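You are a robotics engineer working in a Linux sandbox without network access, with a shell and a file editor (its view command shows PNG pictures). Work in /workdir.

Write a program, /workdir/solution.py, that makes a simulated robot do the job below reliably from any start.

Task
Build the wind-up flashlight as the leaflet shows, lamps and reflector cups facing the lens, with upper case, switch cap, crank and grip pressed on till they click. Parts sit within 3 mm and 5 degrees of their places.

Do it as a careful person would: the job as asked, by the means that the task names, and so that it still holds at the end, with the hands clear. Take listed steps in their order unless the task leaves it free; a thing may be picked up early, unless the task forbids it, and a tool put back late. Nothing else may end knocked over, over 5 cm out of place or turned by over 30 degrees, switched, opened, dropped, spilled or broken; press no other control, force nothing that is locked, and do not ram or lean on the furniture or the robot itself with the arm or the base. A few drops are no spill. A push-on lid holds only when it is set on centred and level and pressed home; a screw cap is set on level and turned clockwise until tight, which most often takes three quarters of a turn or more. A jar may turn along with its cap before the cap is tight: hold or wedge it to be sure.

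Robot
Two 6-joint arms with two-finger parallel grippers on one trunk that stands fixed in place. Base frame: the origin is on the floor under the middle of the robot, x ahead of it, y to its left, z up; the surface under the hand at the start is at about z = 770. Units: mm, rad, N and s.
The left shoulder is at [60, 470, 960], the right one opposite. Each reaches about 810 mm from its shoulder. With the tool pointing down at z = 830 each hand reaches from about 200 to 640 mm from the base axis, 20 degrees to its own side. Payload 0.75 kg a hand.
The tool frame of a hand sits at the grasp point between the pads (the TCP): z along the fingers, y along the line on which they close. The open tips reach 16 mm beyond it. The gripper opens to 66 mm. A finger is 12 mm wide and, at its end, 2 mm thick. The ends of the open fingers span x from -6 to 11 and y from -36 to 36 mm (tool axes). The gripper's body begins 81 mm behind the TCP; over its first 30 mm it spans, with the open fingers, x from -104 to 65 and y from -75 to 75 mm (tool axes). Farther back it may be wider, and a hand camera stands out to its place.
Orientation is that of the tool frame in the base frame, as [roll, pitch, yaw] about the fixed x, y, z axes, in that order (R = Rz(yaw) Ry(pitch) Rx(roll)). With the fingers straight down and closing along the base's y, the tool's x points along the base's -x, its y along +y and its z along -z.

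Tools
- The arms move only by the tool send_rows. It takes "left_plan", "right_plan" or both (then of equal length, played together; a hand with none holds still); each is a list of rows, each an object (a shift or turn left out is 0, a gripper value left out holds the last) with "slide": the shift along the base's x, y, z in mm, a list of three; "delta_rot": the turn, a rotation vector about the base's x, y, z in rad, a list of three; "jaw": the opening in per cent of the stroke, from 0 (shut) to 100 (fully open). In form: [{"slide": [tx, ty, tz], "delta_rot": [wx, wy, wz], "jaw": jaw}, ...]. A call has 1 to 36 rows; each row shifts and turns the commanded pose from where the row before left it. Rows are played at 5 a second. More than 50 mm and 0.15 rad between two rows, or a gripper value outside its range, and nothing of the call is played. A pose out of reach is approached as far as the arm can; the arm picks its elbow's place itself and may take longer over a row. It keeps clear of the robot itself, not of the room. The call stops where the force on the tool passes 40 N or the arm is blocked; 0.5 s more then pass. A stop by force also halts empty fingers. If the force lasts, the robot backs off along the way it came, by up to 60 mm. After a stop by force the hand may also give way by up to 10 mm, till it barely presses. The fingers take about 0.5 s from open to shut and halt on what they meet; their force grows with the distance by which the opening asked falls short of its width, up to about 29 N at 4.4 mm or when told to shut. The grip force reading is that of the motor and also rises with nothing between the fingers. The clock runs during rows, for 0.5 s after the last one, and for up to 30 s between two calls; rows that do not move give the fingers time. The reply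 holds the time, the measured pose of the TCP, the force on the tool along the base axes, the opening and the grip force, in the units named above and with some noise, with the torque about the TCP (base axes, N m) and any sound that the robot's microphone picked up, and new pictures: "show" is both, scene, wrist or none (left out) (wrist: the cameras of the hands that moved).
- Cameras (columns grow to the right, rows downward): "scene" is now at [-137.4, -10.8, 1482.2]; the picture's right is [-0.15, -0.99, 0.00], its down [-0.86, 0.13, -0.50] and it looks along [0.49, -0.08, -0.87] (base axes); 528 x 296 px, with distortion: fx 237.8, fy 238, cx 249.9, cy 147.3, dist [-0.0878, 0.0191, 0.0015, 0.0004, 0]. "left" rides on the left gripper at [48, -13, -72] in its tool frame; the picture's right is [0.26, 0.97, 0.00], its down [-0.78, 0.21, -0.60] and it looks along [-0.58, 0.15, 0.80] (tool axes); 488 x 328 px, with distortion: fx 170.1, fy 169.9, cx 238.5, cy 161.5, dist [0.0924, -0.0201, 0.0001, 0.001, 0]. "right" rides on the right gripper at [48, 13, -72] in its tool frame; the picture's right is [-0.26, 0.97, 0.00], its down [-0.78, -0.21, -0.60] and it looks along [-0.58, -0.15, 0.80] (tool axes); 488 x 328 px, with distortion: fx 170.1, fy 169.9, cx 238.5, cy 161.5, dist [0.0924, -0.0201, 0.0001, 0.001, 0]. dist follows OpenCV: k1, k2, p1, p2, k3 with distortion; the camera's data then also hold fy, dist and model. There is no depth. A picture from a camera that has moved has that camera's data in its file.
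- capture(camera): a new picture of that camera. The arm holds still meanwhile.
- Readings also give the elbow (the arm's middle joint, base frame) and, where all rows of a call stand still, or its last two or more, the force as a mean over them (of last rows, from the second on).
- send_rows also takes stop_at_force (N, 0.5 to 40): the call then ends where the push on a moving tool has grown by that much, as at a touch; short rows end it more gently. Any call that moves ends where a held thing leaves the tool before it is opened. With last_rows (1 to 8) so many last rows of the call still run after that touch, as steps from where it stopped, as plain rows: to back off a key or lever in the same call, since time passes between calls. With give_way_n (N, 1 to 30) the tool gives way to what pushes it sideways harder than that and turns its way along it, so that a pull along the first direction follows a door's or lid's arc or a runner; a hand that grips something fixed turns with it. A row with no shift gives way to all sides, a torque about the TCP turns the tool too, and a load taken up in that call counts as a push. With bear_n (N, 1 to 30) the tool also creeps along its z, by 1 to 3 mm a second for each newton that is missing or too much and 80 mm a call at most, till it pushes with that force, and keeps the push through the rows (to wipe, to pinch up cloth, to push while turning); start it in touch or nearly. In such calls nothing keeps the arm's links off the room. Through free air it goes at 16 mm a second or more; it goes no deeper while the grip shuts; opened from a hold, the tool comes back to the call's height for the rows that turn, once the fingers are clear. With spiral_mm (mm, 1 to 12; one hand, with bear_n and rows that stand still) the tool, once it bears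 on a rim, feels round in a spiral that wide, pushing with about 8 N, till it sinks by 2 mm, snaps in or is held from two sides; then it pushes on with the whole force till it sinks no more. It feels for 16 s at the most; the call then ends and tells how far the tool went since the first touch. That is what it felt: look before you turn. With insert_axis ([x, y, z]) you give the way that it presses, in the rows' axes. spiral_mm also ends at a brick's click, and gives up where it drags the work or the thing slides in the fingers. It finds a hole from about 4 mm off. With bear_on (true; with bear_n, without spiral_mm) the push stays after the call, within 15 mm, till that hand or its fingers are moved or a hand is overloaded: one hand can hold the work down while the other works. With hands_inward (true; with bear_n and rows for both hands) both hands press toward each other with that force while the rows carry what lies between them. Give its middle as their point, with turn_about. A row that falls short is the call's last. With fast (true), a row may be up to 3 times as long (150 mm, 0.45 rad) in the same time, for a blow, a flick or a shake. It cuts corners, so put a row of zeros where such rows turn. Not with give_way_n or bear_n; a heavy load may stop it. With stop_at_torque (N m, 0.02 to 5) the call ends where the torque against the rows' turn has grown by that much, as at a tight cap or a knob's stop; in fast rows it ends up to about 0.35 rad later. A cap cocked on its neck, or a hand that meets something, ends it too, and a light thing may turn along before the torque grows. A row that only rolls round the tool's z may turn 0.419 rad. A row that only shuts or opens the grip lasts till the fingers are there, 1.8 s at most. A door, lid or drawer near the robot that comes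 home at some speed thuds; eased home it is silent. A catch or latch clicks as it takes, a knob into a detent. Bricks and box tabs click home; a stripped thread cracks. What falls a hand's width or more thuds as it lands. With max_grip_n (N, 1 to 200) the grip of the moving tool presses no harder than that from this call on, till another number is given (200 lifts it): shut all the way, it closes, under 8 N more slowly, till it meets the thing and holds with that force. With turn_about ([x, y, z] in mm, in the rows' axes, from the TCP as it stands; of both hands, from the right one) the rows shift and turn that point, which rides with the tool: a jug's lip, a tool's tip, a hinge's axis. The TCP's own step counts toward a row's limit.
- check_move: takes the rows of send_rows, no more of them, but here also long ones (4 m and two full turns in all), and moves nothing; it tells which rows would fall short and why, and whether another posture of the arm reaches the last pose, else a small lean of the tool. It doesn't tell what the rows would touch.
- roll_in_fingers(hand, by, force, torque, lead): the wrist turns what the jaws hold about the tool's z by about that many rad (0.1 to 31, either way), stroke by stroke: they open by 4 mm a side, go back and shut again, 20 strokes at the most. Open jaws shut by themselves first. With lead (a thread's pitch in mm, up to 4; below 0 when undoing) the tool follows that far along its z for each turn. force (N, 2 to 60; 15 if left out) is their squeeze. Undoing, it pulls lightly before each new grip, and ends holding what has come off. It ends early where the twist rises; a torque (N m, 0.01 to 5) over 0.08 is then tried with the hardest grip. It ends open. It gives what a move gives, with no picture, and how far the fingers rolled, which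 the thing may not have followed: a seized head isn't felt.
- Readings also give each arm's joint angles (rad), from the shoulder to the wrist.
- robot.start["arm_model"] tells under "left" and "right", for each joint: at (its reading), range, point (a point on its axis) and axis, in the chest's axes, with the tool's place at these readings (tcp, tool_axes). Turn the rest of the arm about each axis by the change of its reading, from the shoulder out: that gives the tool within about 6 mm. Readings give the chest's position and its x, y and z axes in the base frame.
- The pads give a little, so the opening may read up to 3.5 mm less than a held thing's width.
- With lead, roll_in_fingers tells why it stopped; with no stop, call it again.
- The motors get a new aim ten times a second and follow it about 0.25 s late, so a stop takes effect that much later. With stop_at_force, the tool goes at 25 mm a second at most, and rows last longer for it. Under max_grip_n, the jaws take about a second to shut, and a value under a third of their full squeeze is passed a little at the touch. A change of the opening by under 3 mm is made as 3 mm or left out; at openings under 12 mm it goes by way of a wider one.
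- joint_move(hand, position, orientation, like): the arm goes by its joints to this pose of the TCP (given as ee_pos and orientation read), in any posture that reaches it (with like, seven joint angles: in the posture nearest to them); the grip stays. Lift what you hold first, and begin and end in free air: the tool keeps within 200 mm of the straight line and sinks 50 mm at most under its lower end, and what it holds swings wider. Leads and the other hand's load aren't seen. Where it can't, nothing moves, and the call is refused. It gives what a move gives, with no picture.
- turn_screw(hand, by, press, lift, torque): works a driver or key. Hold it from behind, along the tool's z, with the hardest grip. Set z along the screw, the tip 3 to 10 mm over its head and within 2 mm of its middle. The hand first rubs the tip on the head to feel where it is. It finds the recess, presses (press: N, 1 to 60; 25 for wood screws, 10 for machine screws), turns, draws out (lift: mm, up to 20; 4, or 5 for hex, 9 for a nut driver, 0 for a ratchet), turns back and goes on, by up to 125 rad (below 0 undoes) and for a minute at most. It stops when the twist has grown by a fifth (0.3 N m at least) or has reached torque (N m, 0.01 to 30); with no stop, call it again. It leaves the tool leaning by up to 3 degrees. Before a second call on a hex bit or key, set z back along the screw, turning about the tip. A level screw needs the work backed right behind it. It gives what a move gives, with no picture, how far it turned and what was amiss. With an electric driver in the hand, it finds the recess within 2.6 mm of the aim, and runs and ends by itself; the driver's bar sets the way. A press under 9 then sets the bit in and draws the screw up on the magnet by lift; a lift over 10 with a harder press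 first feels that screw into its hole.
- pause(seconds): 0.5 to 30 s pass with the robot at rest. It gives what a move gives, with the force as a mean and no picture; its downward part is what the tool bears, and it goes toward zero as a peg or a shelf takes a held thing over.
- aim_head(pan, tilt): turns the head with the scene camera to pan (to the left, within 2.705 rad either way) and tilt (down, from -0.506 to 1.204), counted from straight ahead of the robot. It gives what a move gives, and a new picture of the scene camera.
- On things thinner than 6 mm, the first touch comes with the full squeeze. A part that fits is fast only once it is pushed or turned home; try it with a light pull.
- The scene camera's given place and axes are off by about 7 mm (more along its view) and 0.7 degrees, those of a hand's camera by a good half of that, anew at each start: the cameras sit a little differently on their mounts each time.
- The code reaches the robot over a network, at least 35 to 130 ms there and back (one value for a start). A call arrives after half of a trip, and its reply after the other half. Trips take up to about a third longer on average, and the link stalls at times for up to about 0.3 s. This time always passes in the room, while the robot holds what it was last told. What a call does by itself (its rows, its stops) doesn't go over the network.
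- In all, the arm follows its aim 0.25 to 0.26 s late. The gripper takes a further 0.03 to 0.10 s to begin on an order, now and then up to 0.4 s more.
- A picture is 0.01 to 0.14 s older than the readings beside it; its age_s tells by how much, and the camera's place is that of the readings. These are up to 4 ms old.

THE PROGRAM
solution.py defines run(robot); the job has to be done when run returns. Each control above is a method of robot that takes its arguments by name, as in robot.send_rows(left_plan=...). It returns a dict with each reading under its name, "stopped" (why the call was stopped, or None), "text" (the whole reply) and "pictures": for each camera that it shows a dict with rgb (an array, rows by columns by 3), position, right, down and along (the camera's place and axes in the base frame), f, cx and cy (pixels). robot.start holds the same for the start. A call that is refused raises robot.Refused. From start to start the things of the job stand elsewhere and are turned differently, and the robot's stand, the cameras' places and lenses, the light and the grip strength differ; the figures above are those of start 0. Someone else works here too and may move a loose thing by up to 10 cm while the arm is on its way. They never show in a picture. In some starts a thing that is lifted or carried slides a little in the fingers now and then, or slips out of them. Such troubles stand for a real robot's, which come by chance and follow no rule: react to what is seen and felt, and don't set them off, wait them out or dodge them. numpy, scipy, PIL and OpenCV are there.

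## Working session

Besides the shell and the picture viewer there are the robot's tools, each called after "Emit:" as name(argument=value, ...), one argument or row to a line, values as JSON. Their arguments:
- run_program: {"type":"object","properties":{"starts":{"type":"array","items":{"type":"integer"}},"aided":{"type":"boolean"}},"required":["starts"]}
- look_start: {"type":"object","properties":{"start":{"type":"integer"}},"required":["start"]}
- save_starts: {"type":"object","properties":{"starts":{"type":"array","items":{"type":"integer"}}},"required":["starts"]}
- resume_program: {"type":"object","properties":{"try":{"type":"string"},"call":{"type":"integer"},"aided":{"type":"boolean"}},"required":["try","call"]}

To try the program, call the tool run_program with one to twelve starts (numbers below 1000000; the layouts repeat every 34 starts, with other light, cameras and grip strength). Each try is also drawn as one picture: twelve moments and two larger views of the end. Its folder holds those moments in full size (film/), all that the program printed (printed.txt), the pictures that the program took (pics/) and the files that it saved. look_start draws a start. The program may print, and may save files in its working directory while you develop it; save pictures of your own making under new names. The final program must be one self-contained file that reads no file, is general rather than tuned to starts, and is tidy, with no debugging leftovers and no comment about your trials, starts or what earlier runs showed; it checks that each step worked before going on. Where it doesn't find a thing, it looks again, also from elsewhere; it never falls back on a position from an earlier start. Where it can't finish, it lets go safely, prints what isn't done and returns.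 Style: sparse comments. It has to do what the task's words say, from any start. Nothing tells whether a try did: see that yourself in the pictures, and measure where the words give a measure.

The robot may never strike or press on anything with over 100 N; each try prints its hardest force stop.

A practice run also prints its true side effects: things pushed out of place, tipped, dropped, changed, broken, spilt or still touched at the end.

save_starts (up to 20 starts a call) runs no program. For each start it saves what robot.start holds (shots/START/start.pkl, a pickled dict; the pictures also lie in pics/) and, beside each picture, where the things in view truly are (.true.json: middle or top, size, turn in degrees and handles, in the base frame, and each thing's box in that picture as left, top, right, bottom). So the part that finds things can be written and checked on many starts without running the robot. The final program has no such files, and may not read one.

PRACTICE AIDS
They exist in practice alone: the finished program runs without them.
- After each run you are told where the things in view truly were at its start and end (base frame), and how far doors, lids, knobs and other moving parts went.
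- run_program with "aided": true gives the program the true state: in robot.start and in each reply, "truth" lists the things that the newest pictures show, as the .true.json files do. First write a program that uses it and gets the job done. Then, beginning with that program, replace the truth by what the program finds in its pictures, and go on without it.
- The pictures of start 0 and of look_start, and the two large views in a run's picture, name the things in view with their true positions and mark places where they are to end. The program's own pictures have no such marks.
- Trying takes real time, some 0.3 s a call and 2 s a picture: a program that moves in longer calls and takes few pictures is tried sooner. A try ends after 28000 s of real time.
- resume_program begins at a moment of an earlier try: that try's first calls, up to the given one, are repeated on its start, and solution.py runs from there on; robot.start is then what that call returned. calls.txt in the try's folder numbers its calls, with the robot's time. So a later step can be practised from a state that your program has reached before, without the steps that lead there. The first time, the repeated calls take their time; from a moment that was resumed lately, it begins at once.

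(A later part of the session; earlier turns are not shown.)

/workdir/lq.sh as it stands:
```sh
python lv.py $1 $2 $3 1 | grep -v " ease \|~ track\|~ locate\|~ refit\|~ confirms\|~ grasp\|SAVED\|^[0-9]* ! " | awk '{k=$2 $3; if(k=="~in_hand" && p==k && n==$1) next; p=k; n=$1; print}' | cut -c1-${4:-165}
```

```bash
cd /workdir && sed -n 305,385p src/i_job.py; sh lq.sh 047_176 427 1071 170
```

```text
        raise Missing(f'the {part.name} was not found')


# ---------------------------------------------------------------- handling the parts

class Builder(Workshop):
    """held: the part in the active hand, its pose there and the width by which it is held."""
    held = None

    def hover(self, arm, T, tolerance=0.9):
        """Goes straight to a pose and sees to it that the tool is turned as asked."""
        arm.line(T)
        for _ in range(3):
            if norm(gap(T, arm.pose)[3:]) > tolerance * DEG:
                arm.line(T)

    def holds(self, arm):
        return max(0.7, self.held[2] - 4.5) < arm.width < self.held[2] + 2.2

    def check_hold(self, arm):
        if not self.holds(arm):
            raise Trouble(f'the {self.held[0].name} is not in the fingers as it should be')

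    def grasp(self, arm, part, G, width, graze=0):
        """Brings the fingers round a part by sight and shuts them."""
        kind, play = part.kind, TIGHT_PLAY if graze else PICK_PLAY
        overlap = np.clip(apply(part.pose, kind.shape.points)[:, 2].max() - apply(part.pose @ G, PAD)[2], 4, 12)
        self.use(arm)
        self.go(arm, shift(z=overlap + 26) @ part.pose @ G, np.clip(width + play, 4 + play, 66), self.terrain())
        for mm in 0.8, 0.4:
            fit = self.fit(part, [self.look(arm)], [mm, mm, 0.3], [1, 1, 0.5 + mm])
            if fit.count > 25 and fit.support < 0.35 * kind.plain:
                raise Trouble(f'the {part.name} is no longer there')
            part.pose = fit.T
            if mm > 0.5:
                self.hover(arm, shift(z=overlap + 9) @ part.pose @ G)
        goal = apply(part.pose @ G, PAD)
        arm.settle(PAD, goal + EZ * (overlap + 2), 0.8, 4)
        to_ground = np.ptp(apply(part.pose, kind.shape.points)[:, 2]) < 6
        if arm.lower(PAD, goal, -2.5 if to_ground else 0.8) > 2.5 + 0.6 * graze:
            raise Trouble('the fingers are blocked')
        arm.ease()
        arm.settle(PAD, np.r_[goal[:2], apply(arm.pose, PAD)[2]] if to_ground else goal, 0.5, 3)
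        miss = gap(inv(arm.pose) @ part.pose @ G @ shift(*PAD), shift(*PAD))
        arm.grip(0)
        self.held = part, nudge(shift(*PAD), miss * [1, 0, 1, 0, 1, 0]) @ shift(*-PAD) @ inv(G), width
        self.check_hold(arm)

    def convey(self, arm, T):
        part, H, _ = self.held
        self.go(arm, T, None, self.terrain(), apply(H, part.kind.shape.points[::5]))

    def hand_view(self, arm):
        part, H, _ = self.held
        view = self.look(arm, [(part.kind.shape, H)])
        view.bodies.pop()
        view.pose = arm.pose @ arm.mount
        return view

    def fit_held(self, arm, view, H, wide=False):
        """A fit of the held part near the pose H in the hand, and its weight as evidence."""
        part, tool = self.held[0], arm.pose
        mm, degrees, tries = ([3, 0.4, 3], [1.5, 10, 3], 16) if wide else ([0.5, 0.25, 0.4], [0.7, 1.7, 0.7], 1)
        info = about(spread(mm, degrees, tool[:3, :3]), tool[:3, :3] @ (PAD - H[:3, 3]))
        fit = hunt([view], part.kind.shape, tool @ H, info, self.scenery(part), tries)
        return inv(tool) @ fit.T, (fit.support - 0.02 * wide) * fit.count ** 0.6

    def confirms(self, arm, H, rival):
        """Whether the held part also seems to sit at H rather than at a rival pose against another background."""
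        start = arm.pose
        places = np.array([shift(x, y, 25) @ start for x, y in ((0, -50), (-45, -25), (45, -25), (-50, 0), (50, 0), (0, 0))])
        self.convey(arm, places[(strain(arm, places) + 0.5 * np.arange(len(places))).argmin()])
        view = self.hand_view(arm)
        weights = [self.fit_held(arm, view, S)[1] for S in (H, rival)]
        self.convey(arm, shift(z=14) @ start)
        self.hover(arm, start, 0.7)
        return weights[0] > 1.25 * weights[1]

    def in_hand(self, arm, host=False):
        """Looks how the part sits in the fingers, and with host where its seat is; returns how far it has slid."""
        part, H, width = self.held
427 r lower -184.4,-120.8,21.0 z 21.0|2 20.6|1 20.1|2 17.8|2 14.9|2 11.7|1 9.2|1 > -184.0,-120.1 w14.7
435 r grip -185.1,-120.2,10.6 z 10.6|1 > -185.1,-120.2 w8.8
440 ~ in_hand drive gear sup 0.25/0.15 n109 at 23.4,1.3,70.1 t0.3  TRUE 23.0,2.0,70.0 t1
442 ~ in_hand drive gear sup 0.24/0.15 n106 at 20.0,-1.7,52.7 t0.3  TRUE 20.0,-1.0,53.0 t1
442 > descend right 6.9,-0.0,24.4 18.0,-0.1,26.3 0.00
449 r lower 17.3,1.1,45.1 z 45.1|2 41.7|2 39.1|2 37.4|2 36.9|3 > 17.1,0.8 w8.8
453 < descend True
454 r grip 16.6,1.4,36.9 z 36.9|1 > 16.6,1.4 w11.5
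471 < track True drive gear@17.6,0.1,39.2 t0 TRUE 17.0,0.0,39.0 t0 mis 0.2,-0.0,0.4
471 ==== DONE drive gear@17.6,0.1,39.2 t0 TRUE 17.0,0.0,39.0 t0 mis 0.2,-0.0,0.4
471 ==== BUILD lamp board robot time 930 real 916 cpu 95 MB 342
477 ~ inspect lamp board sup 0.32/0.15 n428 at 135.6,0.1,15.2 t0.7  TRUE 135.0,0.0,15.0 t0
477 ~ right_way_round lamp board sup 0.32/0.15 n424 at 135.6,0.1,15.3 t1 odds 2.13
477 < inspect True lamp board@135.6,0.1,15.3 t1 TRUE 135.0,0.0,15.0 t0
477 > grasp right lamp board@135.6,0.1,15.3 t1 T(0.0,-1.3,36.9 l8) 3.00 0.00
484 r lower 135.2,-0.0,30.0 z 30.0|1 27.1|1 26.1|3 22.9|1 21.0|2 > 135.5,0.7 w10.1
489 r grip 135.2,1.0,20.9 z 20.9|2 > 135.2,1.0 w1.8
494 ~ in_hand lamp board sup 0.23/0.15 n76 at 51.1,-0.7,55.7 t0.3  TRUE 51.0,-1.0,56.0 t0
496 ~ in_hand lamp board sup 0.21/0.15 n76 at 48.9,0.4,46.3 t0.4  TRUE 48.0,0.0,47.0 t1
496 > descend right 3.5,0.1,37.0 50.0,0.2,3.6 0.00
499 r lower 49.8,1.4,41.1 z 41.1|1 38.4|1 38.2|8 > 49.6,1.7 w1.8
502 r feel_round 51.1,0.9,24.4 z 24.4|4 > 51.1,0.9 w1.8 the right tool went since the first touch: [-1.2, -1.9, -13.4] | stopped in row 2 (right hand): it sank and bears 
502 < descend True
503 r grip 51.0,0.8,24.5 z 24.5|0 > 51.0,0.8 w5.6
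514 < track True lamp board@50.2,0.1,19.6 t0 TRUE 50.0,0.0,19.0 t0 mis 0.6,0.5,0.3
514 ==== DONE lamp board@50.2,0.1,19.6 t0 TRUE 50.0,0.0,19.0 t0 mis 0.6,0.5,0.3
514 ==== BUILD reflector robot time 1016 real 1012 cpu 103 MB 342
520 ~ inspect reflector sup 0.22/0.32 n641 at 298.3,-43.3,13.0 t14.7  TRUE 294.0,-47.0,12.0 t16
520 ~ right_way_round reflector sup 0.49/0.32 n723 at 293.8,-47.5,12.5 t16 odds 1.98
520 < inspect True reflector@293.8,-47.5,12.5 t16 TRUE 294.0,-47.0,12.0 t16
520 > grasp right reflector@293.8,-47.5,12.5 t16 T(0.4,0.0,38.0 l0) . 0.00
528 r lower 295.7,-46.5,31.2 z 31.2|2 29.0|1 26.9|2 24.6|2 22.3|2 19.9|2 > 295.3,-47.7 w53.9
534 r grip 295.2,-47.1,19.9 z 19.9|2 > 295.2,-47.1 w46.9
539 ~ in_hand reflector sup 0.21/0.32 n220 at 62.7,0.0,58.7 t0.7  TRUE 63.0,0.0,58.0 t2
541 ~ in_hand reflector sup 0.20/0.32 n220 at 63.3,1.8,46.0 t0.4  TRUE 64.0,2.0,46.0 t1
541 > descend right 0.2,0.2,39.0 61.0,1.6,3.5 0.00
547 r lower 60.3,2.0,43.8 z 43.8|-0 42.6|3 42.4|8 > 60.1,2.6 w46.9
550 r feel_round 59.7,0.9,27.5 z 27.5|2 > 59.7,0.9 w46.9 the right tool went since the first touch: [-1.6, 0.2, -15.0] | stopped in row 2 (right hand): it sank and bears 
550 < descend True
551 r grip 59.8,0.8,25.5 z 25.5|1 > 59.8,0.8 w50.8
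562 < track True reflector@60.1,1.3,19.9 t1 TRUE 60.0,1.0,19.0 t0 mis 1.0,0.8,0.6
562 ==== DONE reflector@60.1,1.3,19.9 t1 TRUE 60.0,1.0,19.0 t0 mis 1.0,0.8,0.6
562 ==== BUILD lens robot time 1114 real 1110 cpu 118 MB 342
569 ~ inspect lens sup 0.55/0.33 n294 at 195.0,-0.0,15.3 t0.4  TRUE 195.0,0.0,15.0 t0
569 < inspect True lens@195.1,-0.0,15.3 t0 TRUE 195.0,0.0,15.0 t0
569 > grasp right lens@195.1,-0.0,15.3 t0 T(0.0,-0.4,41.0 l0) 3.00 0.00
575 r lower 195.0,0.5,29.9 z 29.9|1 27.8|1 25.7|1 > 195.7,0.7 w9.8
581 r grip 194.8,-0.7,24.8 z 24.8|2 > 194.8,-0.7 w1.8
586 ~ in_hand lens sup 0.29/0.33 n68 at 72.2,-0.8,59.3 t0.1  TRUE 72.0,-1.0,59.0 t0
588 ~ in_hand lens sup 0.27/0.33 n68 at 75.0,1.3,43.8 t0.1  TRUE 75.0,1.0,44.0 t0
588 > descend right -0.3,0.0,41.2 71.0,0.4,3.6 9.07
593 r lower 70.8,-0.3,45.1 z 45.1|0 43.5|1 41.5|1 39.6|2 37.7|1 > 70.5,0.7 w1.8
597 < descend True
598 r grip 70.5,0.1,37.8 z 37.8|0 > 70.5,0.1 w5.6
608 < track True lens@70.7,0.4,19.4 t0 TRUE 70.0,1.0,19.0 t0 mis 0.1,0.5,0.3
608 ==== DONE lens@70.7,0.4,19.4 t0 TRUE 70.0,1.0,19.0 t0 mis 0.1,0.5,0.3
608 > review
615 < track True dynamo@-52.2,-0.2,15.7 t1 TRUE -53.0,0.0,16.0 t0 mis 0.1,0.1,0.9
615 < track True small gear@-34.0,7.1,27.1 t2 TRUE -34.0,7.0,26.0 t3 mis 7.5,0.8,2.2
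615 < track True middle gear@-8.3,-0.4,28.9 t0 TRUE -8.0,0.0,29.0 t0 mis 0.5,-0.1,0.5
622 < track True first cell@33.3,15.7,13.5 t0 TRUE 33.0,16.0,14.0 t0 mis 0.6,-0.6,0.2
622 < track True second cell@34.3,-15.2,13.7 t1 TRUE 34.0,-14.0,14.0 t0 mis 0.4,-0.4,1.1
622 < track True drive gear@17.9,0.1,39.7 t0 TRUE 18.0,0.0,39.0 t0 mis 0.0,0.5,0.2
622 < track True lamp board@49.6,0.8,20.0 t0 TRUE 49.0,1.0,19.0 t0 mis 0.8,0.9,0.5
622 < track True reflector@60.8,1.1,22.1 t1 TRUE 60.0,1.0,19.0 t0 mis 0.8,3.1,0.7
622 < track True lens@70.6,0.5,20.0 t0 TRUE 70.0,1.0,19.0 t0 mis 0.5,1.0,0.4
622 ==== BUILD small gear robot time 1249 real 1226 cpu 133 MB 342
629 < track True small gear@-34.1,7.2,27.1 t2 TRUE -34.0,7.0,26.0 t3 mis 7.6,1.0,2.2
629 > grasp right small gear@-34.1,7.2,27.1 t2 T(4.6,0.0,25.2 l23) 11.60 0.00
638 r lower -34.6,8.2,38.7 z 38.7|0 36.1|2 34.1|0 30.9|1 28.8|1 > -34.6,8.2 w17.1
643 r grip -34.8,8.4,28.3 z 28.3|2 > -34.8,8.4 w9.4
648 ~ in_hand small gear sup 0.08/0.26 n99 at -29.5,-1.4,53.8 t0.4  TRUE -30.0,-1.0,53.0 t1
650 ~ in_hand small gear sup 0.10/0.26 n93 at -30.7,-0.0,41.7 t0.3  TRUE -31.0,0.0,42.0 t1
650 > descend right 5.7,0.0,25.5 -32.5,-0.2,17.2 -0.00
658 r lower -34.5,0.6,35.7 z 35.7|2 35.8|4 35.8|1 35.7|6 > -34.0,0.9 w9.4
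662 r feel_round -42.7,-4.1,35.0 z 35.0|4 > -42.7,-4.1 w9.4 the right tool went since the first touch: [-5.2, 8.5, -0.6]
662 < descend False
666 ~ in_hand small gear sup 0.10/0.26 n102 at -29.8,-1.0,54.8 t0.1  TRUE -30.0,-1.0,55.0 t1
668 ~ in_hand small gear sup 0.11/0.26 n93 at -29.5,-0.4,43.3 t0.3  TRUE -30.0,0.0,43.0 t2
668 > descend right 5.7,0.0,25.5 -32.5,-0.2,17.2 -0.00
675 r lower -34.1,0.4,35.6 z 35.6|1 35.3|5 35.2|5 35.1|7 > -34.9,1.1 w9.4
679 r feel_round -26.4,4.3,34.7 z 34.7|6 > -26.4,4.3 w9.4 the right tool went since the first touch: [3.0, -8.4, -0.4]
679 < descend False
684 ~ in_hand small gear sup 0.09/0.26 n99 at -32.2,-2.0,56.4 t0.3  TRUE -32.0,-2.0,56.0 t2
686 ~ in_hand small gear sup 0.10/0.26 n96 at -29.7,0.7,44.0 t0.1  TRUE -30.0,1.0,44.0 t2
686 > descend right 5.7,0.0,25.4 -32.5,-0.2,17.2 -0.00
693 r lower -33.9,0.3,35.2 z 35.2|2 35.1|2 35.2|4 35.0|8 > -34.4,1.3 w9.4
697 r feel_round -24.8,3.7,34.6 z 34.6|6 > -24.8,3.7 w9.4 the right tool went since the first touch: [2.6, -9.5, -0.4]
697 < descend False
700 PRINT small gear: the small gear does not find its seat
701 r grip -26.0,2.9,44.2 z 44.2|-1 > -26.0,2.9 w9.4
706 r lower -151.8,-112.6,33.9 z 33.9|9 > -151.8,-112.6 w9.4
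710 r grip -145.7,-111.7,32.2 z 32.2|0 > -145.7,-111.7 w18.5
721 ~ inspect small gear sup 0.09/0.26 n350 at -148.4,-112.9,32.3 t0.9  TRUE -149.0,-113.0,33.0 t14
721 < inspect False small gear@-150.6,-113.0,32.1 t1 TRUE -149.0,-113.0,33.0 t14
721 > survey
758 > take_stock .
758 < take_stock -
766 < inspect False small gear@None TRUE -149.0,-113.0,33.0 t14
772 < inspect False small gear@None TRUE -98.0,-64.0,40.0 t14
781 < inspect False small gear@None TRUE -98.0,-64.0,40.0 t14
787 < inspect False small gear@None TRUE -98.0,-64.0,40.0 t14
794 < inspect False small gear@None TRUE -98.0,-64.0,40.0 t14
794 > survey
832 > take_stock .
832 < take_stock -
839 < inspect False small gear@None TRUE -98.0,-64.0,40.0 t14
846 < inspect False small gear@None TRUE -63.0,-77.0,46.0 t6
852 < inspect False small gear@None TRUE -62.0,-77.0,46.0 t6
859 < inspect False small gear@None TRUE -62.0,-77.0,46.0 t6
866 < inspect False small gear@None TRUE -62.0,-77.0,46.0 t6
874 < inspect False small gear@None TRUE -62.0,-77.0,46.0 t6
881 < inspect False small gear@None TRUE -62.0,-77.0,46.0 t6
881 > survey
921 > take_stock .
921 < take_stock -
928 < inspect False small gear@None TRUE -62.0,-77.0,46.0 t6
936 < inspect False small gear@None TRUE -62.0,-77.0,46.0 t6
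942 < inspect False small gear@None TRUE -62.0,-77.0,46.0 t6
943 l travel 41.2,-150.5,53.2 z 53.2|2 > 41.2,-150.5 w66.1 heard: thud, thud, thud, thud
944 l shot 41.7,-150.5,53.3 z 53.3|1 > 41.7,-150.5 w66.1 heard: thud
949 < inspect False small gear@None TRUE -61.0,-67.0,-753.0 t6
957 < inspect False small gear@None TRUE -61.0,-67.0,-753.0 t6
964 < inspect False small gear@None TRUE -61.0,-67.0,-753.0 t6
971 < inspect False small gear@None TRUE -61.0,-67.0,-753.0 t6
979 < inspect False small gear@None TRUE -61.0,-67.0,-753.0 t6
985 < inspect False small gear@None TRUE -61.0,-67.0,-753.0 t6
985 > survey
1023 > take_stock .
1023 < take_stock -
1030 < inspect False small gear@None TRUE -61.0,-67.0,-753.0 t6
1037 < inspect False small gear@None TRUE -61.0,-67.0,-753.0 t6
1044 < inspect False small gear@None TRUE -61.0,-67.0,-753.0 t6
1051 < inspect False small gear@None TRUE -61.0,-67.0,-753.0 t6
1058 < inspect False small gear@None TRUE -61.0,-67.0,-753.0 t6
1065 < inspect False small gear@None TRUE -61.0,-67.0,-753.0 t6
1071 < inspect False small gear@None TRUE -61.0,-67.0,-753.0 t6
1071 PRINT Stopped: the small gear was not found. Not mounted: small gear, upper case, switch cap, crank, grip
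1071 > withdraw
```

```bash
cd /workdir && cat src/f_arm.py; ls runs/047_176 | head -20
```

```text
# ---------------------------------------------------------------- one arm

class Trouble(Exception):
    """A step that did not work."""


class Slack:
    """How far each joint's command leads it within its friction band, tracked by a particle filter."""
    BAND = np.array([3, 14, 8, 3, 4, 3]) * 1e-3

    def __init__(self, n=400):
        self.random = np.random.default_rng(1)
        self.band = self.BAND[:, None] * np.exp(0.3 * self.random.normal(size=(6, n)))
        self.forget()

    def forget(self):
        self.lead = self.band * self.random.uniform(-1, 1, self.band.shape)

    def follow(self, orders, moved, seconds, noise, free):
        """Updates the particles after a run of orders. When the tool is not free, the lead beyond the band is a push."""
        shape = self.band.shape
        orders = orders[..., None] + np.zeros(shape)
        orders[-1] += noise @ self.random.normal(size=(noise.shape[1], shape[1]))
        held, lead = self.lead, self.lead + orders.sum(0)
        if not free:
            self.lead = lead - moved[:, None]
            return
        for order in orders:
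            held = np.clip(held + order, -self.band, self.band)
        held *= np.exp(-seconds / 17)
        off = (lead - held - moved[:, None]) / (0.0006 + 0.05 * np.abs(moved[:, None]))
        weight = np.cumsum((1 + off ** 2 / 4) ** -2.5, 1)
        picks = np.array([np.searchsorted(w, (np.arange(shape[1]) + 0.5) / shape[1] * w[-1]) for w in weight])
        self.lead = np.take_along_axis(held, picks, 1)
        usual = self.BAND[:, None]
        band = np.take_along_axis(self.band, picks, 1)
        self.band = usual * (band / usual) ** 0.995 * np.exp(0.025 * self.random.normal(size=shape))

    def best_shift(self, to_joints, to_miss, miss):
        """The shift of the command that is likeliest to remove a miss."""
        band, lead = self.band[:, ::8], self.lead[:, ::8]
        best = np.linalg.solve(to_miss @ to_joints, miss)
        for width in 5.0, 2.5, 1.2, 0.6, 0.3, 0.15:
            shifts = best + width * np.r_[np.zeros((1, 3)), self.random.normal(size=(150, 3))]
            ahead = lead + (shifts @ to_joints.T)[..., None]
            gain = to_miss @ (ahead - 0.95 * np.clip(ahead, -band, band))
            cost = ((gain.mean(2) - miss) ** 2 + 0.4 * gain.var(2)).sum(1) + 0.004 * (shifts ** 2).sum(1)
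            best = shifts[cost.argmin()]
        return best


def straight(start, end):
    """Poses along a straight move that slows down at its end."""
    d = gap(end, start)
    size = max(norm(d[:3]) / 12, norm(d[3:]) / 0.08)
    n = int(size) + 2 if size > 0.05 else 0
    return [nudge(start, d * (1 - (1 - (k + 1) / n) ** 1.6)) for k in range(n)]


class Arm:
    STIFFNESS, TOUCH = np.array([43, 265, 227, 10, 37, 10]) * 1e3, 5.5

    def __init__(self, robot, name):
        self.robot, self.name, self.side = robot, name, 1 if name == 'right' else -1
        self.calibration, self.slack = Calibration(self.side), Slack()
        self.gains, self.snaps = np.ones(3), 0
        self.read(robot.start)
        self.mount = inv(forward(self.side, self.q) @ self.calibration.flange()) @ View(robot.start['pictures'][name]).pose

    def read(self, reply):
        self.reply, self.time = reply, reply['time']
        self.q = read_joints(self.name, reply)
        self.width, self.force = reply[self.name + '_width'], reply[self.name + '_contact_force'][2]
        self.snaps += any(line.startswith('heard') and 'snap' in line for line in reply['text'].splitlines())

    @property
    def pose(self):
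        return self.calibration.tool(self.q)

    def sag(self, q):
        return chain(self.side, q)[1][2] * [0, 4.2e-5, 2.5e-5, 0, 0, 0]

    def aim(self, aims, **options):
        """Moves the joints' commands from the first of aims through the others."""
        poses = [forward(self.side, q + self.sag(q)) for q in aims]
        return self.send(list(map(gap, poses[1:], poses)), np.diff(aims, axis=0), **options)

    def send(self, steps, orders=np.zeros((1, 6)), jaw=None, free=True, jaw_step=0, **options):
        """Plays steps (shift and turn) that change the joints' commands by orders."""
        rows = []
        for k, d in enumerate(steps):
            n = int(max(norm(d[:3]) / 48, norm(d[3:]) / 0.145)) + 1
            rows += [dict(slide=(d[:3] / n).tolist(), delta_rot=(d[3:] / n).tolist()) for _ in range(n)]
            if k == jaw_step and jaw is not None:
                rows[-n]['jaw'] = float(np.clip(jaw / 0.66, 0, 100))
        q, then = self.q, self.time
        for k in range(0, len(rows), 36):
            try:
                self.read(self.robot.send_rows(**{self.name + '_plan': rows[k:k + 36]}, **options))
            except self.robot.Refused as refusal:
                raise Trouble(refusal)
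            stopped = self.reply['stopped']
            if stopped or 'out of reach' in self.reply['text'] or 'bear_n' in options:
                self.slack.forget()
                if 'bear_n' in options or 'now the measured one' in (stopped or ''):
                    self.slack.lead -= 0.6 * self.sag(self.q)[:, None]
                if stopped and free:
                    raise Trouble(stopped)
                return
        rough = np.linalg.pinv(chain(self.side, self.q)[1])[:, 3:] * 0.004 * np.any(np.array(steps)[:, 3:])
        noise = np.c_[np.eye(6) * 0.0005 * np.any(steps), rough]
        free = free and (len(rows) > 3 or abs(self.force) < self.TOUCH)
        self.slack.follow(orders, self.q - q, min(self.time - then - 0.2 * len(rows), 20), noise, free)

    def follow(self, path, **options):
        """Goes along joint angles, taking up the slack wherever a joint turns round."""
        path = np.vstack([self.q, path])
        band, leads = self.slack.band.mean(1), [self.slack.lead.mean(1)]
        for step in np.diff(path, axis=0):
            leads.append(np.clip(leads[-1] + 6 * step, -0.9 * band, 0.9 * band))
        self.aim(path + leads, **options)

    def to_joints(self):
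        return np.linalg.pinv(chain(self.side, self.q + self.slack.lead.mean(1))[1])[:, :3]

    def slide(self, shifts, **options):
        """Pure shifts of the command; they are carried out more finely than turns."""
        return self.send([np.r_[d, 0, 0, 0] for d in shifts], shifts @ self.to_joints().T, **options)

    def line(self, T, **options):
        self.follow([self.calibration.joints(S) for S in straight(self.pose, T) or [T]], **options)

    def step(self, point, goal, **options):
        """One fine step that brings a point of the tool to a goal."""
        here = apply(self.pose, point)
        W = np.diag([1, 1, 0.5])
        J = self.calibration.tool(self.q, here)[1][:3, :6]
        d = self.slack.best_shift(self.to_joints(), W @ J, W @ (goal - here))
        return self.slide([0.75 * d, 0.25 * d] if norm(d) > 3 else [d], **options)

    def settle(self, point, goal, tolerance=0.4, tries=6):
        for _ in range(tries):
            if norm((goal - apply(self.pose, point)) * [1, 1, 0.4]) < tolerance or self.force > self.TOUCH + 1:
                return
            self.step(point, goal)
        if norm((goal - apply(self.pose, point)) * [1, 1, 0.4]) > 3.5:
            raise Trouble('the hand does not get there')

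    def lower(self, point, goal, depth, guided=-np.inf, force=TOUCH):
        """Lowers a point of the tool over a goal until it is down to depth or bears with a force; returns its height.

        Below the height guided, it is left to the seat to steer."""
        before = np.inf
        for _ in range(22):
            here = apply(self.pose, point)
            height = here[2] - goal[2]
            if height < depth + 0.4 or self.force > force + 4 * (before - height > 1):
                break
            before = height
            self.step(point, np.r_[(here if height < guided else goal)[:2], goal[2] + max(height - 2.4, depth - 0.6)])
        return apply(self.pose, point)[2] - goal[2]

    def ease(self):
        for _ in range(4):
            if self.force > self.TOUCH - 1:
                self.slide([EZ * min(0.6 * self.force - 1.5, 3)], free=False)

    def rise(self, height):
        start = apply(self.pose, PAD)
        for z in np.linspace(0, 1, int(height / 5) + 2)[1:] ** 1.3 * height:
            self.step(PAD, start + EZ * z)

    def travel(self, T, lift, jaw=None):
        """A move by the joints, raised wherever lift(pose) asks for it."""
        joints, tool = self.calibration.joints, self.calibration.tool
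        start, end = (shift(z=lift(S)) @ S for S in (self.pose, T))
        q0, q1 = joints(start), joints(end)
        poses = [tool(q0 + (q1 - q0) * t) for t in np.linspace(0, 1, 13)]
        n = int(sum(max(norm(d[:3]) / 30, norm(d[3:]) / 0.1) for d in map(gap, poses[1:], poses))) + 3
        t = np.arange(1, n) / n
        poses = [tool(q0 + (q1 - q0) * k) for k in 0.35 * t + 0.65 * t * t * (3 - 2 * t)]
        lifts = np.array([lift(S) for S in poses])
        poses = [shift(z=(lifts - 8 * np.abs(np.arange(n - 1) - k)).max()) @ S for k, S in enumerate(poses)]
        up = straight(self.pose, start)
        self.follow([joints(S) for S in up + poses + [end] + straight(end, T)], jaw=jaw, jaw_step=len(up))

    def bear(self, point, force):
        """Loads the joints so that a point of the tool, which is in touch, pushes down with a force."""
        upward = self.calibration.tool(self.q, apply(self.pose, point))[1][2, :6]
        load = -upward * np.clip(force - self.force, -20, 6) / self.STIFFNESS
        self.aim(self.q + self.slack.lead.mean(1) + np.outer([0, 0.33, 0.67, 1, 1, 1], load), free=False)

    def push(self, point, limit, floor):
        """Pushes down ever harder, up to a snap, a force or a height, and lets up again; whether it snapped."""
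        snaps = self.snaps
        for force in np.minimum(np.arange(8, limit + 8, 3.5), limit):
            self.bear(point, force)
            if self.snaps > snaps or self.reply['stopped'] or apply(self.pose, point)[2] < floor:
                break
        for _ in range(5):
            if self.force > 7:
                self.bear(point, self.force / 2 + 1)
        return self.snaps > snaps

    def feel_round(self, radius):
        self.send(np.zeros((2, 6)), free=False, bear_n=4, spiral_mm=radius, insert_axis=[0, 0, -1])

    def grip(self, width):
        self.send(np.zeros((3, 6)), jaw=width, free=width > 0)

    def shot(self):
        self.send(np.zeros((1, 6)), show='wrist')
        return self.reply['pictures'][self.name], self.q, self.width

    def view(self, picture, q, width):
        view = View(picture, self.gains)
        view.pose = self.calibration.tool(q) @ self.mount
        view.bodies = [(Shape(fingers(width), 50), inv(self.mount))]
        return view

    def find_fingers(self, shots):
        """Colour gains and the camera's true place on the hand, from shots with open fingers."""
        pictures, q, _ = zip(*shots)
        self.gains = np.median([g for g in map(white_balance, pictures) if g is not None], 0)
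        given = [inv(forward(self.side, a)) @ View(p).pose for p, a in zip(pictures, q)]
        view = View({**pictures[0], 'rgb': np.mean([p['rgb'] for p in pictures], 0)}, self.gains)
        view.pose = inv(self.calibration.flange()) @ nudge(given[0], np.mean([gap(T, given[0]) for T in given], 0))
        ends, along = Shape(fingers(self.width)[:4]), unit(PAD - view.pose[:3, 3])
        fit = max((hunt([view], ends, shift(*along * depth), spread(4, 0.5), tries=12) for depth in range(-21, 22, 3)),
                  key=lambda fit: fit.score)
        self.mount = inv(fit.T) @ view.pose
ls: cannot access 'runs/047_176': No such file or directory
```

```bash
cd /workdir && ls runs | tail -15; cat lv.py | head -40; ls -d runs/*047*176* 2>/dev/null
```

```text
046_start172
046_start173
046_start174
046_start175
047_start176
047_start177
047_start178
047_start179
047_start180
047_start181
047_start182
047_start183
047_start184
047_start185
047_start186
import sys,re
run=sys.argv[1]; a=int(sys.argv[2]); b=int(sys.argv[3]); lev=int(sys.argv[4]) if len(sys.argv)>4 else 1
import glob
fn=glob.glob('/workdir/runs/%s/log.txt'%run.replace('_','_start'))[0]
last=None; buf=[]
def flush():
    global buf,last
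    if buf:
        n=buf[0][0]; 
        if lev>=2: print(n,last,' '.join('%s|%s'%(p,F) for _,p,w,F,t in buf),'w'+buf[-1][2],*[x[4] for x in buf if x[4]])
        elif lev==1 and (last[2:] not in('travel','shot','line','rise','lead_to','settle') or any(x[4] for x in buf)): print(n,last,buf[0][1],'z',' '.join('%s|%s'%(p.split(',')[2],F.split(',')[2]) for _,p,w,F,t in buf),'>',','.join(buf[-1][1].split(',')[:2]),'w'+buf[-1][2],*[x[4] for x in buf if x[4]])
        elif any(x[4] for x in buf): print(n,last,*[x[4] for x in buf if x[4]])
    buf=[]; last=None
for l in open(fn):
    m=re.match(r'\s*(\d+) (.*)',l.rstrip())
    if not m or not a<=int(m[1])<=b: continue
    n,s=m[1],m[2].strip()
    k=re.match(r'\. (\w \w*) \d+ pad (\S+) w(\S+) F(\S+)\s*(.*)',s)
    if k:
        if k[1]!=last: flush()
        last=k[1]; buf.append((n,k[2],k[3],k[4],re.sub(r'stops so far.*? N( \| )?','',k[5]).strip()[:150])); continue
    if lev<3 and re.match(r'> (lower|in_hand|close_views|carry|let_go|push|track|inspect|feel)|< (carry|seek|move|in_hand)',s): continue
    if lev<2 and re.match(r'~ (refit_host lower|take_stock|place_view|find)|> (seek|move|insert)|< lower',s): continue
    if lev<1 and s[0]=='~': continue
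    flush()
    print(n,re.sub(r' d \S+| y-?\d+\.0','',s)[:170] if lev<3 else s)
flush()
runs/047_start176
[ctx8] started Dec31 01:48. i_job rewritten (untested at start). harness = rig.py (logs to log.txt, ovN.png, sK.pkl)
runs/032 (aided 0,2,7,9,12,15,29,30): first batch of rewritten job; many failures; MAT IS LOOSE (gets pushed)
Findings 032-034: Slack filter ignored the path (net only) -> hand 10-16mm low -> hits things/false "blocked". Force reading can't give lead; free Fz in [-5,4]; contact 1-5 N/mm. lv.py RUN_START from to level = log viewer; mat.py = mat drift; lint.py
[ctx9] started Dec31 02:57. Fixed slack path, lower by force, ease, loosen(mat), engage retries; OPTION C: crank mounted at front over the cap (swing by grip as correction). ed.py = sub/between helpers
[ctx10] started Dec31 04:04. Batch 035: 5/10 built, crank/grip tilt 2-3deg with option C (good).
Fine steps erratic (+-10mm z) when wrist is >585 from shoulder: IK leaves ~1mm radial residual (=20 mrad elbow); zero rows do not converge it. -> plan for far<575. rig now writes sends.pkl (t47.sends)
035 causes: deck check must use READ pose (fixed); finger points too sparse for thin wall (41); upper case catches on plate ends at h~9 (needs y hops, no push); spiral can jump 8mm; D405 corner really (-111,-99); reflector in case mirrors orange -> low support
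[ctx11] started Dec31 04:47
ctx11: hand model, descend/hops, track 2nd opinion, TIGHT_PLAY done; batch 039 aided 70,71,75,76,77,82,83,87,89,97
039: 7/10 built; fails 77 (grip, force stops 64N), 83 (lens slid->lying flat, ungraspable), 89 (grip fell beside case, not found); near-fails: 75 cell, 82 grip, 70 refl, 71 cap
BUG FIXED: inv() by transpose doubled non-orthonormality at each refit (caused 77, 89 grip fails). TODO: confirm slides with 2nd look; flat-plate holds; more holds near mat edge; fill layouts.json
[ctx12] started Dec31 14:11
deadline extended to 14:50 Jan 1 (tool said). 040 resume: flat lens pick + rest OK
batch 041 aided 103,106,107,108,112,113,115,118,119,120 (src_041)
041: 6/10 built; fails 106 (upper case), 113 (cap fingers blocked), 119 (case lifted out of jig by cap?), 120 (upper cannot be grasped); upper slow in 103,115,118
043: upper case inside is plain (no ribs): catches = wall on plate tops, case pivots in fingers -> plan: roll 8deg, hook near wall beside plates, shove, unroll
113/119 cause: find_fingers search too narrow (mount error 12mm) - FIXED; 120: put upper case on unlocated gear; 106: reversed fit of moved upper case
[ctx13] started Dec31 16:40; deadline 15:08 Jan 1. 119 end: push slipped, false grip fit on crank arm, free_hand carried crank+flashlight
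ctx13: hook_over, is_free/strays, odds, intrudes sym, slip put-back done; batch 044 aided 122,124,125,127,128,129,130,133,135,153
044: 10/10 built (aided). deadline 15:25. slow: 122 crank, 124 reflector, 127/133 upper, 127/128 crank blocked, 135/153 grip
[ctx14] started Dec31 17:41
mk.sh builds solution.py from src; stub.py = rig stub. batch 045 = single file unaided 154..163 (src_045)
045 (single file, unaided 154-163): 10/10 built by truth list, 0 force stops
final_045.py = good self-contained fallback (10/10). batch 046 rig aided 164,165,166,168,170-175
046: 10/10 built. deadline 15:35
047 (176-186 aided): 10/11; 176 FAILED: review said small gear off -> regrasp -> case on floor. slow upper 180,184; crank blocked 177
```

```bash
cd /workdir && ls runs/047_start176 runs/047_start176/film; ls runs/047_start176/pics | wc -l; python lv.py 047_176 697 722 3 | cut -c1-220; cat rig.py | head -150
```

```text
runs/047_start176:
calls.txt
film
film.png
log.txt
ov0.png
ov1.png
ov2.png
pics
printed.txt
s0.pkl
s1.pkl
s2.pkl
s3.pkl
s4.pkl
s5.pkl
s6.pkl
s7.pkl
s8.pkl
sends.pkl
solution.py
views.pkl

runs/047_start176/film:
00_0s.png
01_48s.png
02_141s.png
03_230s.png
04_370s.png
05_586s.png
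06_912s.png
07_1125s.png
08_1383s.png
09_1712s.png
10_2111s.png
11_2566s.png
624
697 r feel_round -24.8,3.7,34.6|7,4,6 w9.4 the right tool went since the first touch: [2.6, -9.5, -0.4]
697 < descend False
698 r ease -24.7,3.8,34.6|5,2,4 w9.4
699 r rise -25.4,-1.1,36.2|-4,-3,-0 -26.2,2.4,44.0|-6,-4,-1 w9.4
700 ! insert Trouble('the small gear does not find its seat')
700 ! move Trouble('the small gear does not find its seat')
700 PRINT small gear: the small gear does not find its seat
701 r grip -26.0,2.9,44.2|-6,-4,-1 w9.4
702 r rise -26.1,3.2,46.9|-5,-4,-1 -25.6,2.9,50.2|-3,-1,-3 -26.4,4.5,57.7|-2,-1,-3 w9.4
705 r travel -152.2,-113.6,34.4|-0,-2,8 w9.4
705 > lower 0.5,0.0,16.0 -148.2,-112.6,10.7 -0.30
706 r lower -151.8,-112.6,33.9|3,3,9 w9.4
706 < lower 23.16 F9
706 > let_go right 6.00
707 r ease -151.0,-112.0,33.5|0,2,6 -150.6,-112.0,33.5|3,3,6 -149.9,-112.0,33.5|2,3,4 w9.4
710 r grip -145.7,-111.7,32.2|-1,-1,0 w18.5
711 r rise -146.8,-111.5,36.1|-4,-7,0 -147.1,-111.3,40.4|-4,-4,-2 -144.8,-111.5,42.8|1,4,-1 -146.0,-112.6,46.9|0,2,-2 w18.5
714 > seek small gear@-150.6,-113.0,32.1 t1
714 > inspect small gear@-150.6,-113.0,32.1 t1 -150.6,-113.0,32.1
714 > close_views -150.6,-113.0,32.1
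715 r travel 350.8,-163.2,203.7|3,0,-0 w66.1
716 l travel -195.8,-126.7,37.4|0,-1,2 w66.1
717 l shot -195.9,-126.8,37.2|0,0,2 w66.1
717 ~ place_view score 0.34 -0.0,0.1,0.3,-0.0,-0.1,0.0
717 ~ place_view score 0.34 -0.0,0.1,0.4,-0.0,-0.1,0.0
718 l travel -139.9,-136.1,48.6|-2,4,1 w66.1
719 l shot -139.9,-136.1,48.6|-2,3,0 w66.1
719 ~ place_view score 0.47 -0.0,0.1,-0.1,-0.0,-0.0,0.1
720 l travel -163.2,-105.5,69.0|5,-4,-2 w66.1
721 l shot -163.1,-105.6,69.1|6,-5,-2 w66.1
721 ~ place_view score 0.57 -0.0,0.4,0.0,0.0,-0.0,0.0
721 ~ locate small gear sup 0.08/0.26 n273 at -144.1,-124.2,9.8 t124
721 ~ inspect small gear sup 0.09/0.26 n350 d 2.2,0.1,0.1,-0.2,-0.3,-0.0 at -148.4,-112.9,32.3 t0.9  TRUE -149.0,-113.0,33.0 t14 y72.0
721 < inspect False small gear@-150.6,-113.0,32.1 t1 TRUE -149.0,-113.0,33.0 t14 y72.0
721 ~ locate small gear sup 0.07/0.26 n283 at -213.9,-177.0,6.9 t101
721 ~ locate small gear sup 0.09/0.26 n105 at -288.9,-169.5,2.5 t125
721 ~ find small gear none
721 > survey
722 l travel -78.6,-71.9,86.8|1,-0,1 w66.1
import os; os.environ['OMP_NUM_THREADS']='1'; os.environ['OPENBLAS_NUM_THREADS']='1'
import dev, functools, traceback, resource
from dev import *
cv2.setNumThreads(1)
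class G: f=None; depth=0; ims=[]; b=None; robot=None; part=None; low=[]; shots=[]; t0=time.time(); L=None
def log(*a):
    if G.f is None: G.f=open('log.txt','a')
    print('%4d '%(G.robot.n if G.robot else 0)+' '*G.depth+' '.join(str(x) for x in a),file=G.f,flush=True)
def f1(v,d=1): return ','.join('%.*f'%(d,x) for x in np.ravel(v))
def pstr(p):
    if p.pose is None: return p.name+'@None'
    return '%s@%s t%.0f'%(p.name,f1(p.centre),angle(p.pose[:3,2],EZ)/DEG)
class Count:
    def __init__(s,r,n=0):
        s.r=r; s.n=n; s.start=r.start; s.Refused=r.Refused; s.truth={}
        if n: s.start={**r.start,'pictures':pickle.load(open('/workdir/shots/0/start.pkl','rb'))['pictures']}
    def __getattr__(s,k):
        f=getattr(s.r,k)
        def g(*a,**kw):
            s.n+=1; r=f(*a,**kw)
            pickle.dump((s.n,k,kw,{x:y for x,y in r.items() if x not in('pictures','truth','text')},'out of reach' in r['text']),open('sends.pkl','ab'))
            if r.get('truth') and r.get('pictures'):
                s.truth={}
                for t in r['truth']: s.truth.setdefault(t['name'],[]).append(t)
            return r
        return g
def true_of(p):
    l=G.robot.truth.get(TNAME.get(p.name),[])
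    if not l or G.L is None: return ''
    B=inv(case_of(G.L)); ref=p.centre if p.pose is not None else np.zeros(3)
    t=min(l,key=lambda t:norm(apply(B,t['centre'])-ref))
    return ' TRUE %s t%s y%s'%(f1(apply(B,t['centre'])),t.get('tilt'),t.get('yaw'))
def show(v):
    if isinstance(v,Part): return pstr(v)
    if isinstance(v,Arm): return v.name
    if isinstance(v,np.ndarray) and v.shape==(4,4): return 'T(%s l%.0f)'%(f1(v[:3,3]),min(angle(v[:3,2],EZ),angle(v[:3,2],-EZ))/DEG)
    if isinstance(v,np.ndarray) and v.size<=6: return f1(v)
    if isinstance(v,(bool,np.bool_)): return str(v)
    if isinstance(v,(float,int)): return '%.2f'%v
    if isinstance(v,Fit): return 'fit(%.2f n%d %s)'%(v.support,v.count,show(v.T))
    if v is None: return '-'
    return '.'
def traced(cls,name,after=None):
    f=getattr(cls,name)
    @functools.wraps(f)
    def g(self,*a,**k):
        log('>',name,*[show(v) for v in a]); G.depth+=1
        try: r=f(self,*a,**k)
        except Exception as e:
            G.depth-=1; log('!',name,repr(e)[:200]); raise
        G.depth-=1
        if r is not None and show(r)!='.' or after: log('<',name,show(r),after(self,*a) if after else '')
        return r
    setattr(cls,name,g)
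def state(self,p,*a): return pstr(p)+true_of(p)+(' mis '+f1(p.misplacement()) if p.is_on_case() else '')
for n in 'calibrate survey close_views grasp carry let_go put_down insert descend hook_over is_free press move make_room review swing_crank rest_crank withdraw in_hand confirms'.split(): traced(Builder,n)
for n in 'track inspect seek'.split(): traced(Builder,n,state)
traced(Builder,'take_stock',lambda s,*a:'\n'+'\n'.join('        '+pstr(p)+'   was '+(f1(true_part(G.L,p.name)[0]) if G.L is not None and true_part(G.L,p.name)[0] is not None else '?') for p in s.parts))
for n in 'push feel_round'.split(): traced(Arm,n)
traced(Arm,'lower',lambda s,*a:'F%.0f'%s.force)
traced(Arm,'find_fingers')
_send=Arm.send
def send(self,steps,*a,**o):
    try: return _send(self,steps,*a,**o)
    finally:
        r=self.reply; txt=' | '.join(l[:160] for l in r['text'].split('\n') if l and not l.startswith(('left_','right_','time','chest','head pan','truth','left joints','right joints','stops so far')))
        fr=sys._getframe(1); names=[]
        while fr.f_code.co_filename.endswith('f_arm.py'): names.append(fr.f_code.co_name); fr=fr.f_back
        log('  .',self.name[0],names[-1] if names else '',len(steps),'pad',f1(apply(self.pose,PAD)),'w%.1f'%self.width,'F'+f1(r[self.name+'_contact_force'],0),txt,('STOP '+r['stopped']) if r['stopped'] else '')
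Arm.send=send
def picture(part,fit,view,tag):
    w=max(70,part.kind.radius*2.6*view.f/norm(view.pose[:3,3]-apply(fit.T,part.kind.middle)))
    G.ims.append(overlay(view,[(part.kind.shape,fit.T)],view.see(apply(fit.T,part.kind.middle)),(w,w),160/w,'%d %s %.2f'%(G.robot.n,tag[:6],fit.support),gamma=.75))
    k=(len(G.ims)-1)//60; sheet(G.ims[k*60:],10,'ov%d.png'%k)
    if len(G.ims)%60==0: G.ims[:]=[None]*len(G.ims)
def owner(shape):
    ps=[p for p in G.b.kit.values() if p.kind.shape is shape]
    return ps[0] if ps else None
_hunt=dev.hunt
def hunt(views,shape,T,info,*a,**k):
    fit=_hunt(views,shape,T,info,*a,**k); p=G.b and owner(shape)
    fr=sys._getframe(1)
    while fr.f_code.co_name in('fit','<listcomp>','<genexpr>','fit_held'): fr=fr.f_back
    c=fr.f_code.co_name
    if p:
        log('  ~',c,p.name,'sup %.2f/%.2f n%d'%(fit.support,p.kind.plain,fit.count),'d',f1(gap(fit.T@shift(*p.kind.middle),T@shift(*p.kind.middle))*U),'at',f1(apply(fit.T,p.kind.middle)),'t%.1f'%(angle(fit.T[:3,2],EZ)/DEG),true_of(G.part) if G.part and G.part.kind is p.kind else '')
        if p.kind is not LOWER_CASE and c!='take_stock': picture(p,fit,views[0],c)
    else: log('  ~',c,'score %.2f'%fit.score,f1(gap(fit.T,T)*U))
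    return fit
dev.hunt=hunt
def fitted(name):
    f=getattr(dev,name)
    def g(kind,views,*a,**k):
        r=f(kind,views,*a,**k); fit=r[0] if isinstance(r,tuple) else r; p=owner(kind.shape)
        log('  ~',name,p.name,'none' if fit is None else 'sup %.2f/%.2f n%d at %s t%.0f'%(fit.support,kind.plain,fit.count,f1(apply(fit.T,kind.middle)),angle(fit.T[:3,2],EZ)/DEG),'odds %.2f'%r[1] if isinstance(r,tuple) else '')
        if fit is not None and sys._getframe(1).f_code.co_name=='inspect': picture(p,fit,views[0],name)
        return r
    setattr(dev,name,g)
for n in 'locate right_way_round find'.split(): fitted(n)
_pv=Builder.place_view
def place_view(self,arm,shot,*a,**k):
    v,s=_pv(self,arm,shot,*a,**k)
    if G.keep:
        pic={**shot[0],'rgb':None}
        pickle.dump(dict(n=G.robot.n,arm=arm.name,shot=(pic,*shot[1:]),png=cv2.imencode('.png',np.asarray(shot[0]['rgb']))[1],pose=v.pose,tool=arm.calibration.tool(shot[1]),mount=arm.mount,gains=arm.gains,score=s,truth=G.robot.truth,parts=[(p.pose,p.built) for p in self.kit.values()],held=self.held and (self.held[0].name,*self.held[1:])),open('views.pkl','ab'))
    return v,s
G.keep=True
_lo=Builder.loosen
def loosen(self,mm):
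    if mm>2: log('LOOSEN',mm)
    _lo(self,mm)
Builder.loosen=loosen
Builder.place_view=place_view
def save(b,name):
    st=dict(calls=G.robot.n,L=G.L,parts=[(p.pose,p.built,p.snapped,p.felt) for p in b.kit.values()],active=b.active and b.active.name,arms=[{k:v for k,v in a.__dict__.items() if k not in('robot','calibration','slack','reply')}|dict(cal=a.calibration.__dict__,slack=a.slack.__dict__) for a in b.arms])
    pickle.dump(st,open(name+'.pkl','wb')); log('SAVED',name,G.robot.n)
def load(b,st):
    for p,s in zip(b.kit.values(),st['parts']): p.pose,p.built,p.snapped,p.felt=(*s,False)[:4]
    for a,d in zip(b.arms,st['arms']):
        a.calibration.__dict__.update(d.pop('cal')); a.slack.__dict__.update(d.pop('slack')); a.__dict__.update(d)
        if a.name==st['active']: b.active=a
_build=Builder.build
def build(self,part):
    save(self,'s%d'%self.parts.index(part)); G.part=part; n=G.robot.n
    log('==== BUILD',part.name,'robot time %.0f'%self.active.time,'real %.0f'%(time.time()-G.t0),'cpu %.0f'%time.process_time(),'MB',resource.getrusage(0).ru_maxrss//1024)
    _build(self,part); log('==== DONE',state(self,part)); G.summary.append('%s:%d'%(part.name.replace(' ','')[:4],G.robot.n-n))
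G.summary=[]
Builder.build=build
_rest=Builder.rest_crank
def rest_crank(self): save(self,'s13'); G.part=self.kit['crank']; _rest(self)
Builder.rest_crank=rest_crank
_init=Builder.__init__
def init(self,robot): _init(self,robot); G.b=self
Builder.__init__=init
def _print(*a): log('PRINT',*a); print(*[str(x)[:100] for x in a])
dev.print=_print
def start(robot):
    G.robot=Count(robot)
    if robot.start.get('truth'): G.L=int(truth_of(robot))
    else:
        d=os.getcwd().split('start')[-1].split('/')[0]
        G.L=int(d)%34 if d.isdigit() else None
    log('layout',G.L,os.getcwd())
    try: dev.run(G.robot)
    except Exception: log(traceback.format_exc()); print(traceback.format_exc()[-600:])
    print(' '.join(G.summary),'calls',G.robot.n,'real %.0f cpu %.0f'%(time.time()-G.t0,time.process_time()))
def resume(robot,fn,body=None):
    st=pickle.load(open(fn,'rb')); G.robot=Count(robot,st['calls']); G.L=st['L']; b=Builder(G.robot); load(b,st)
    try:
        if body: body(b)
```

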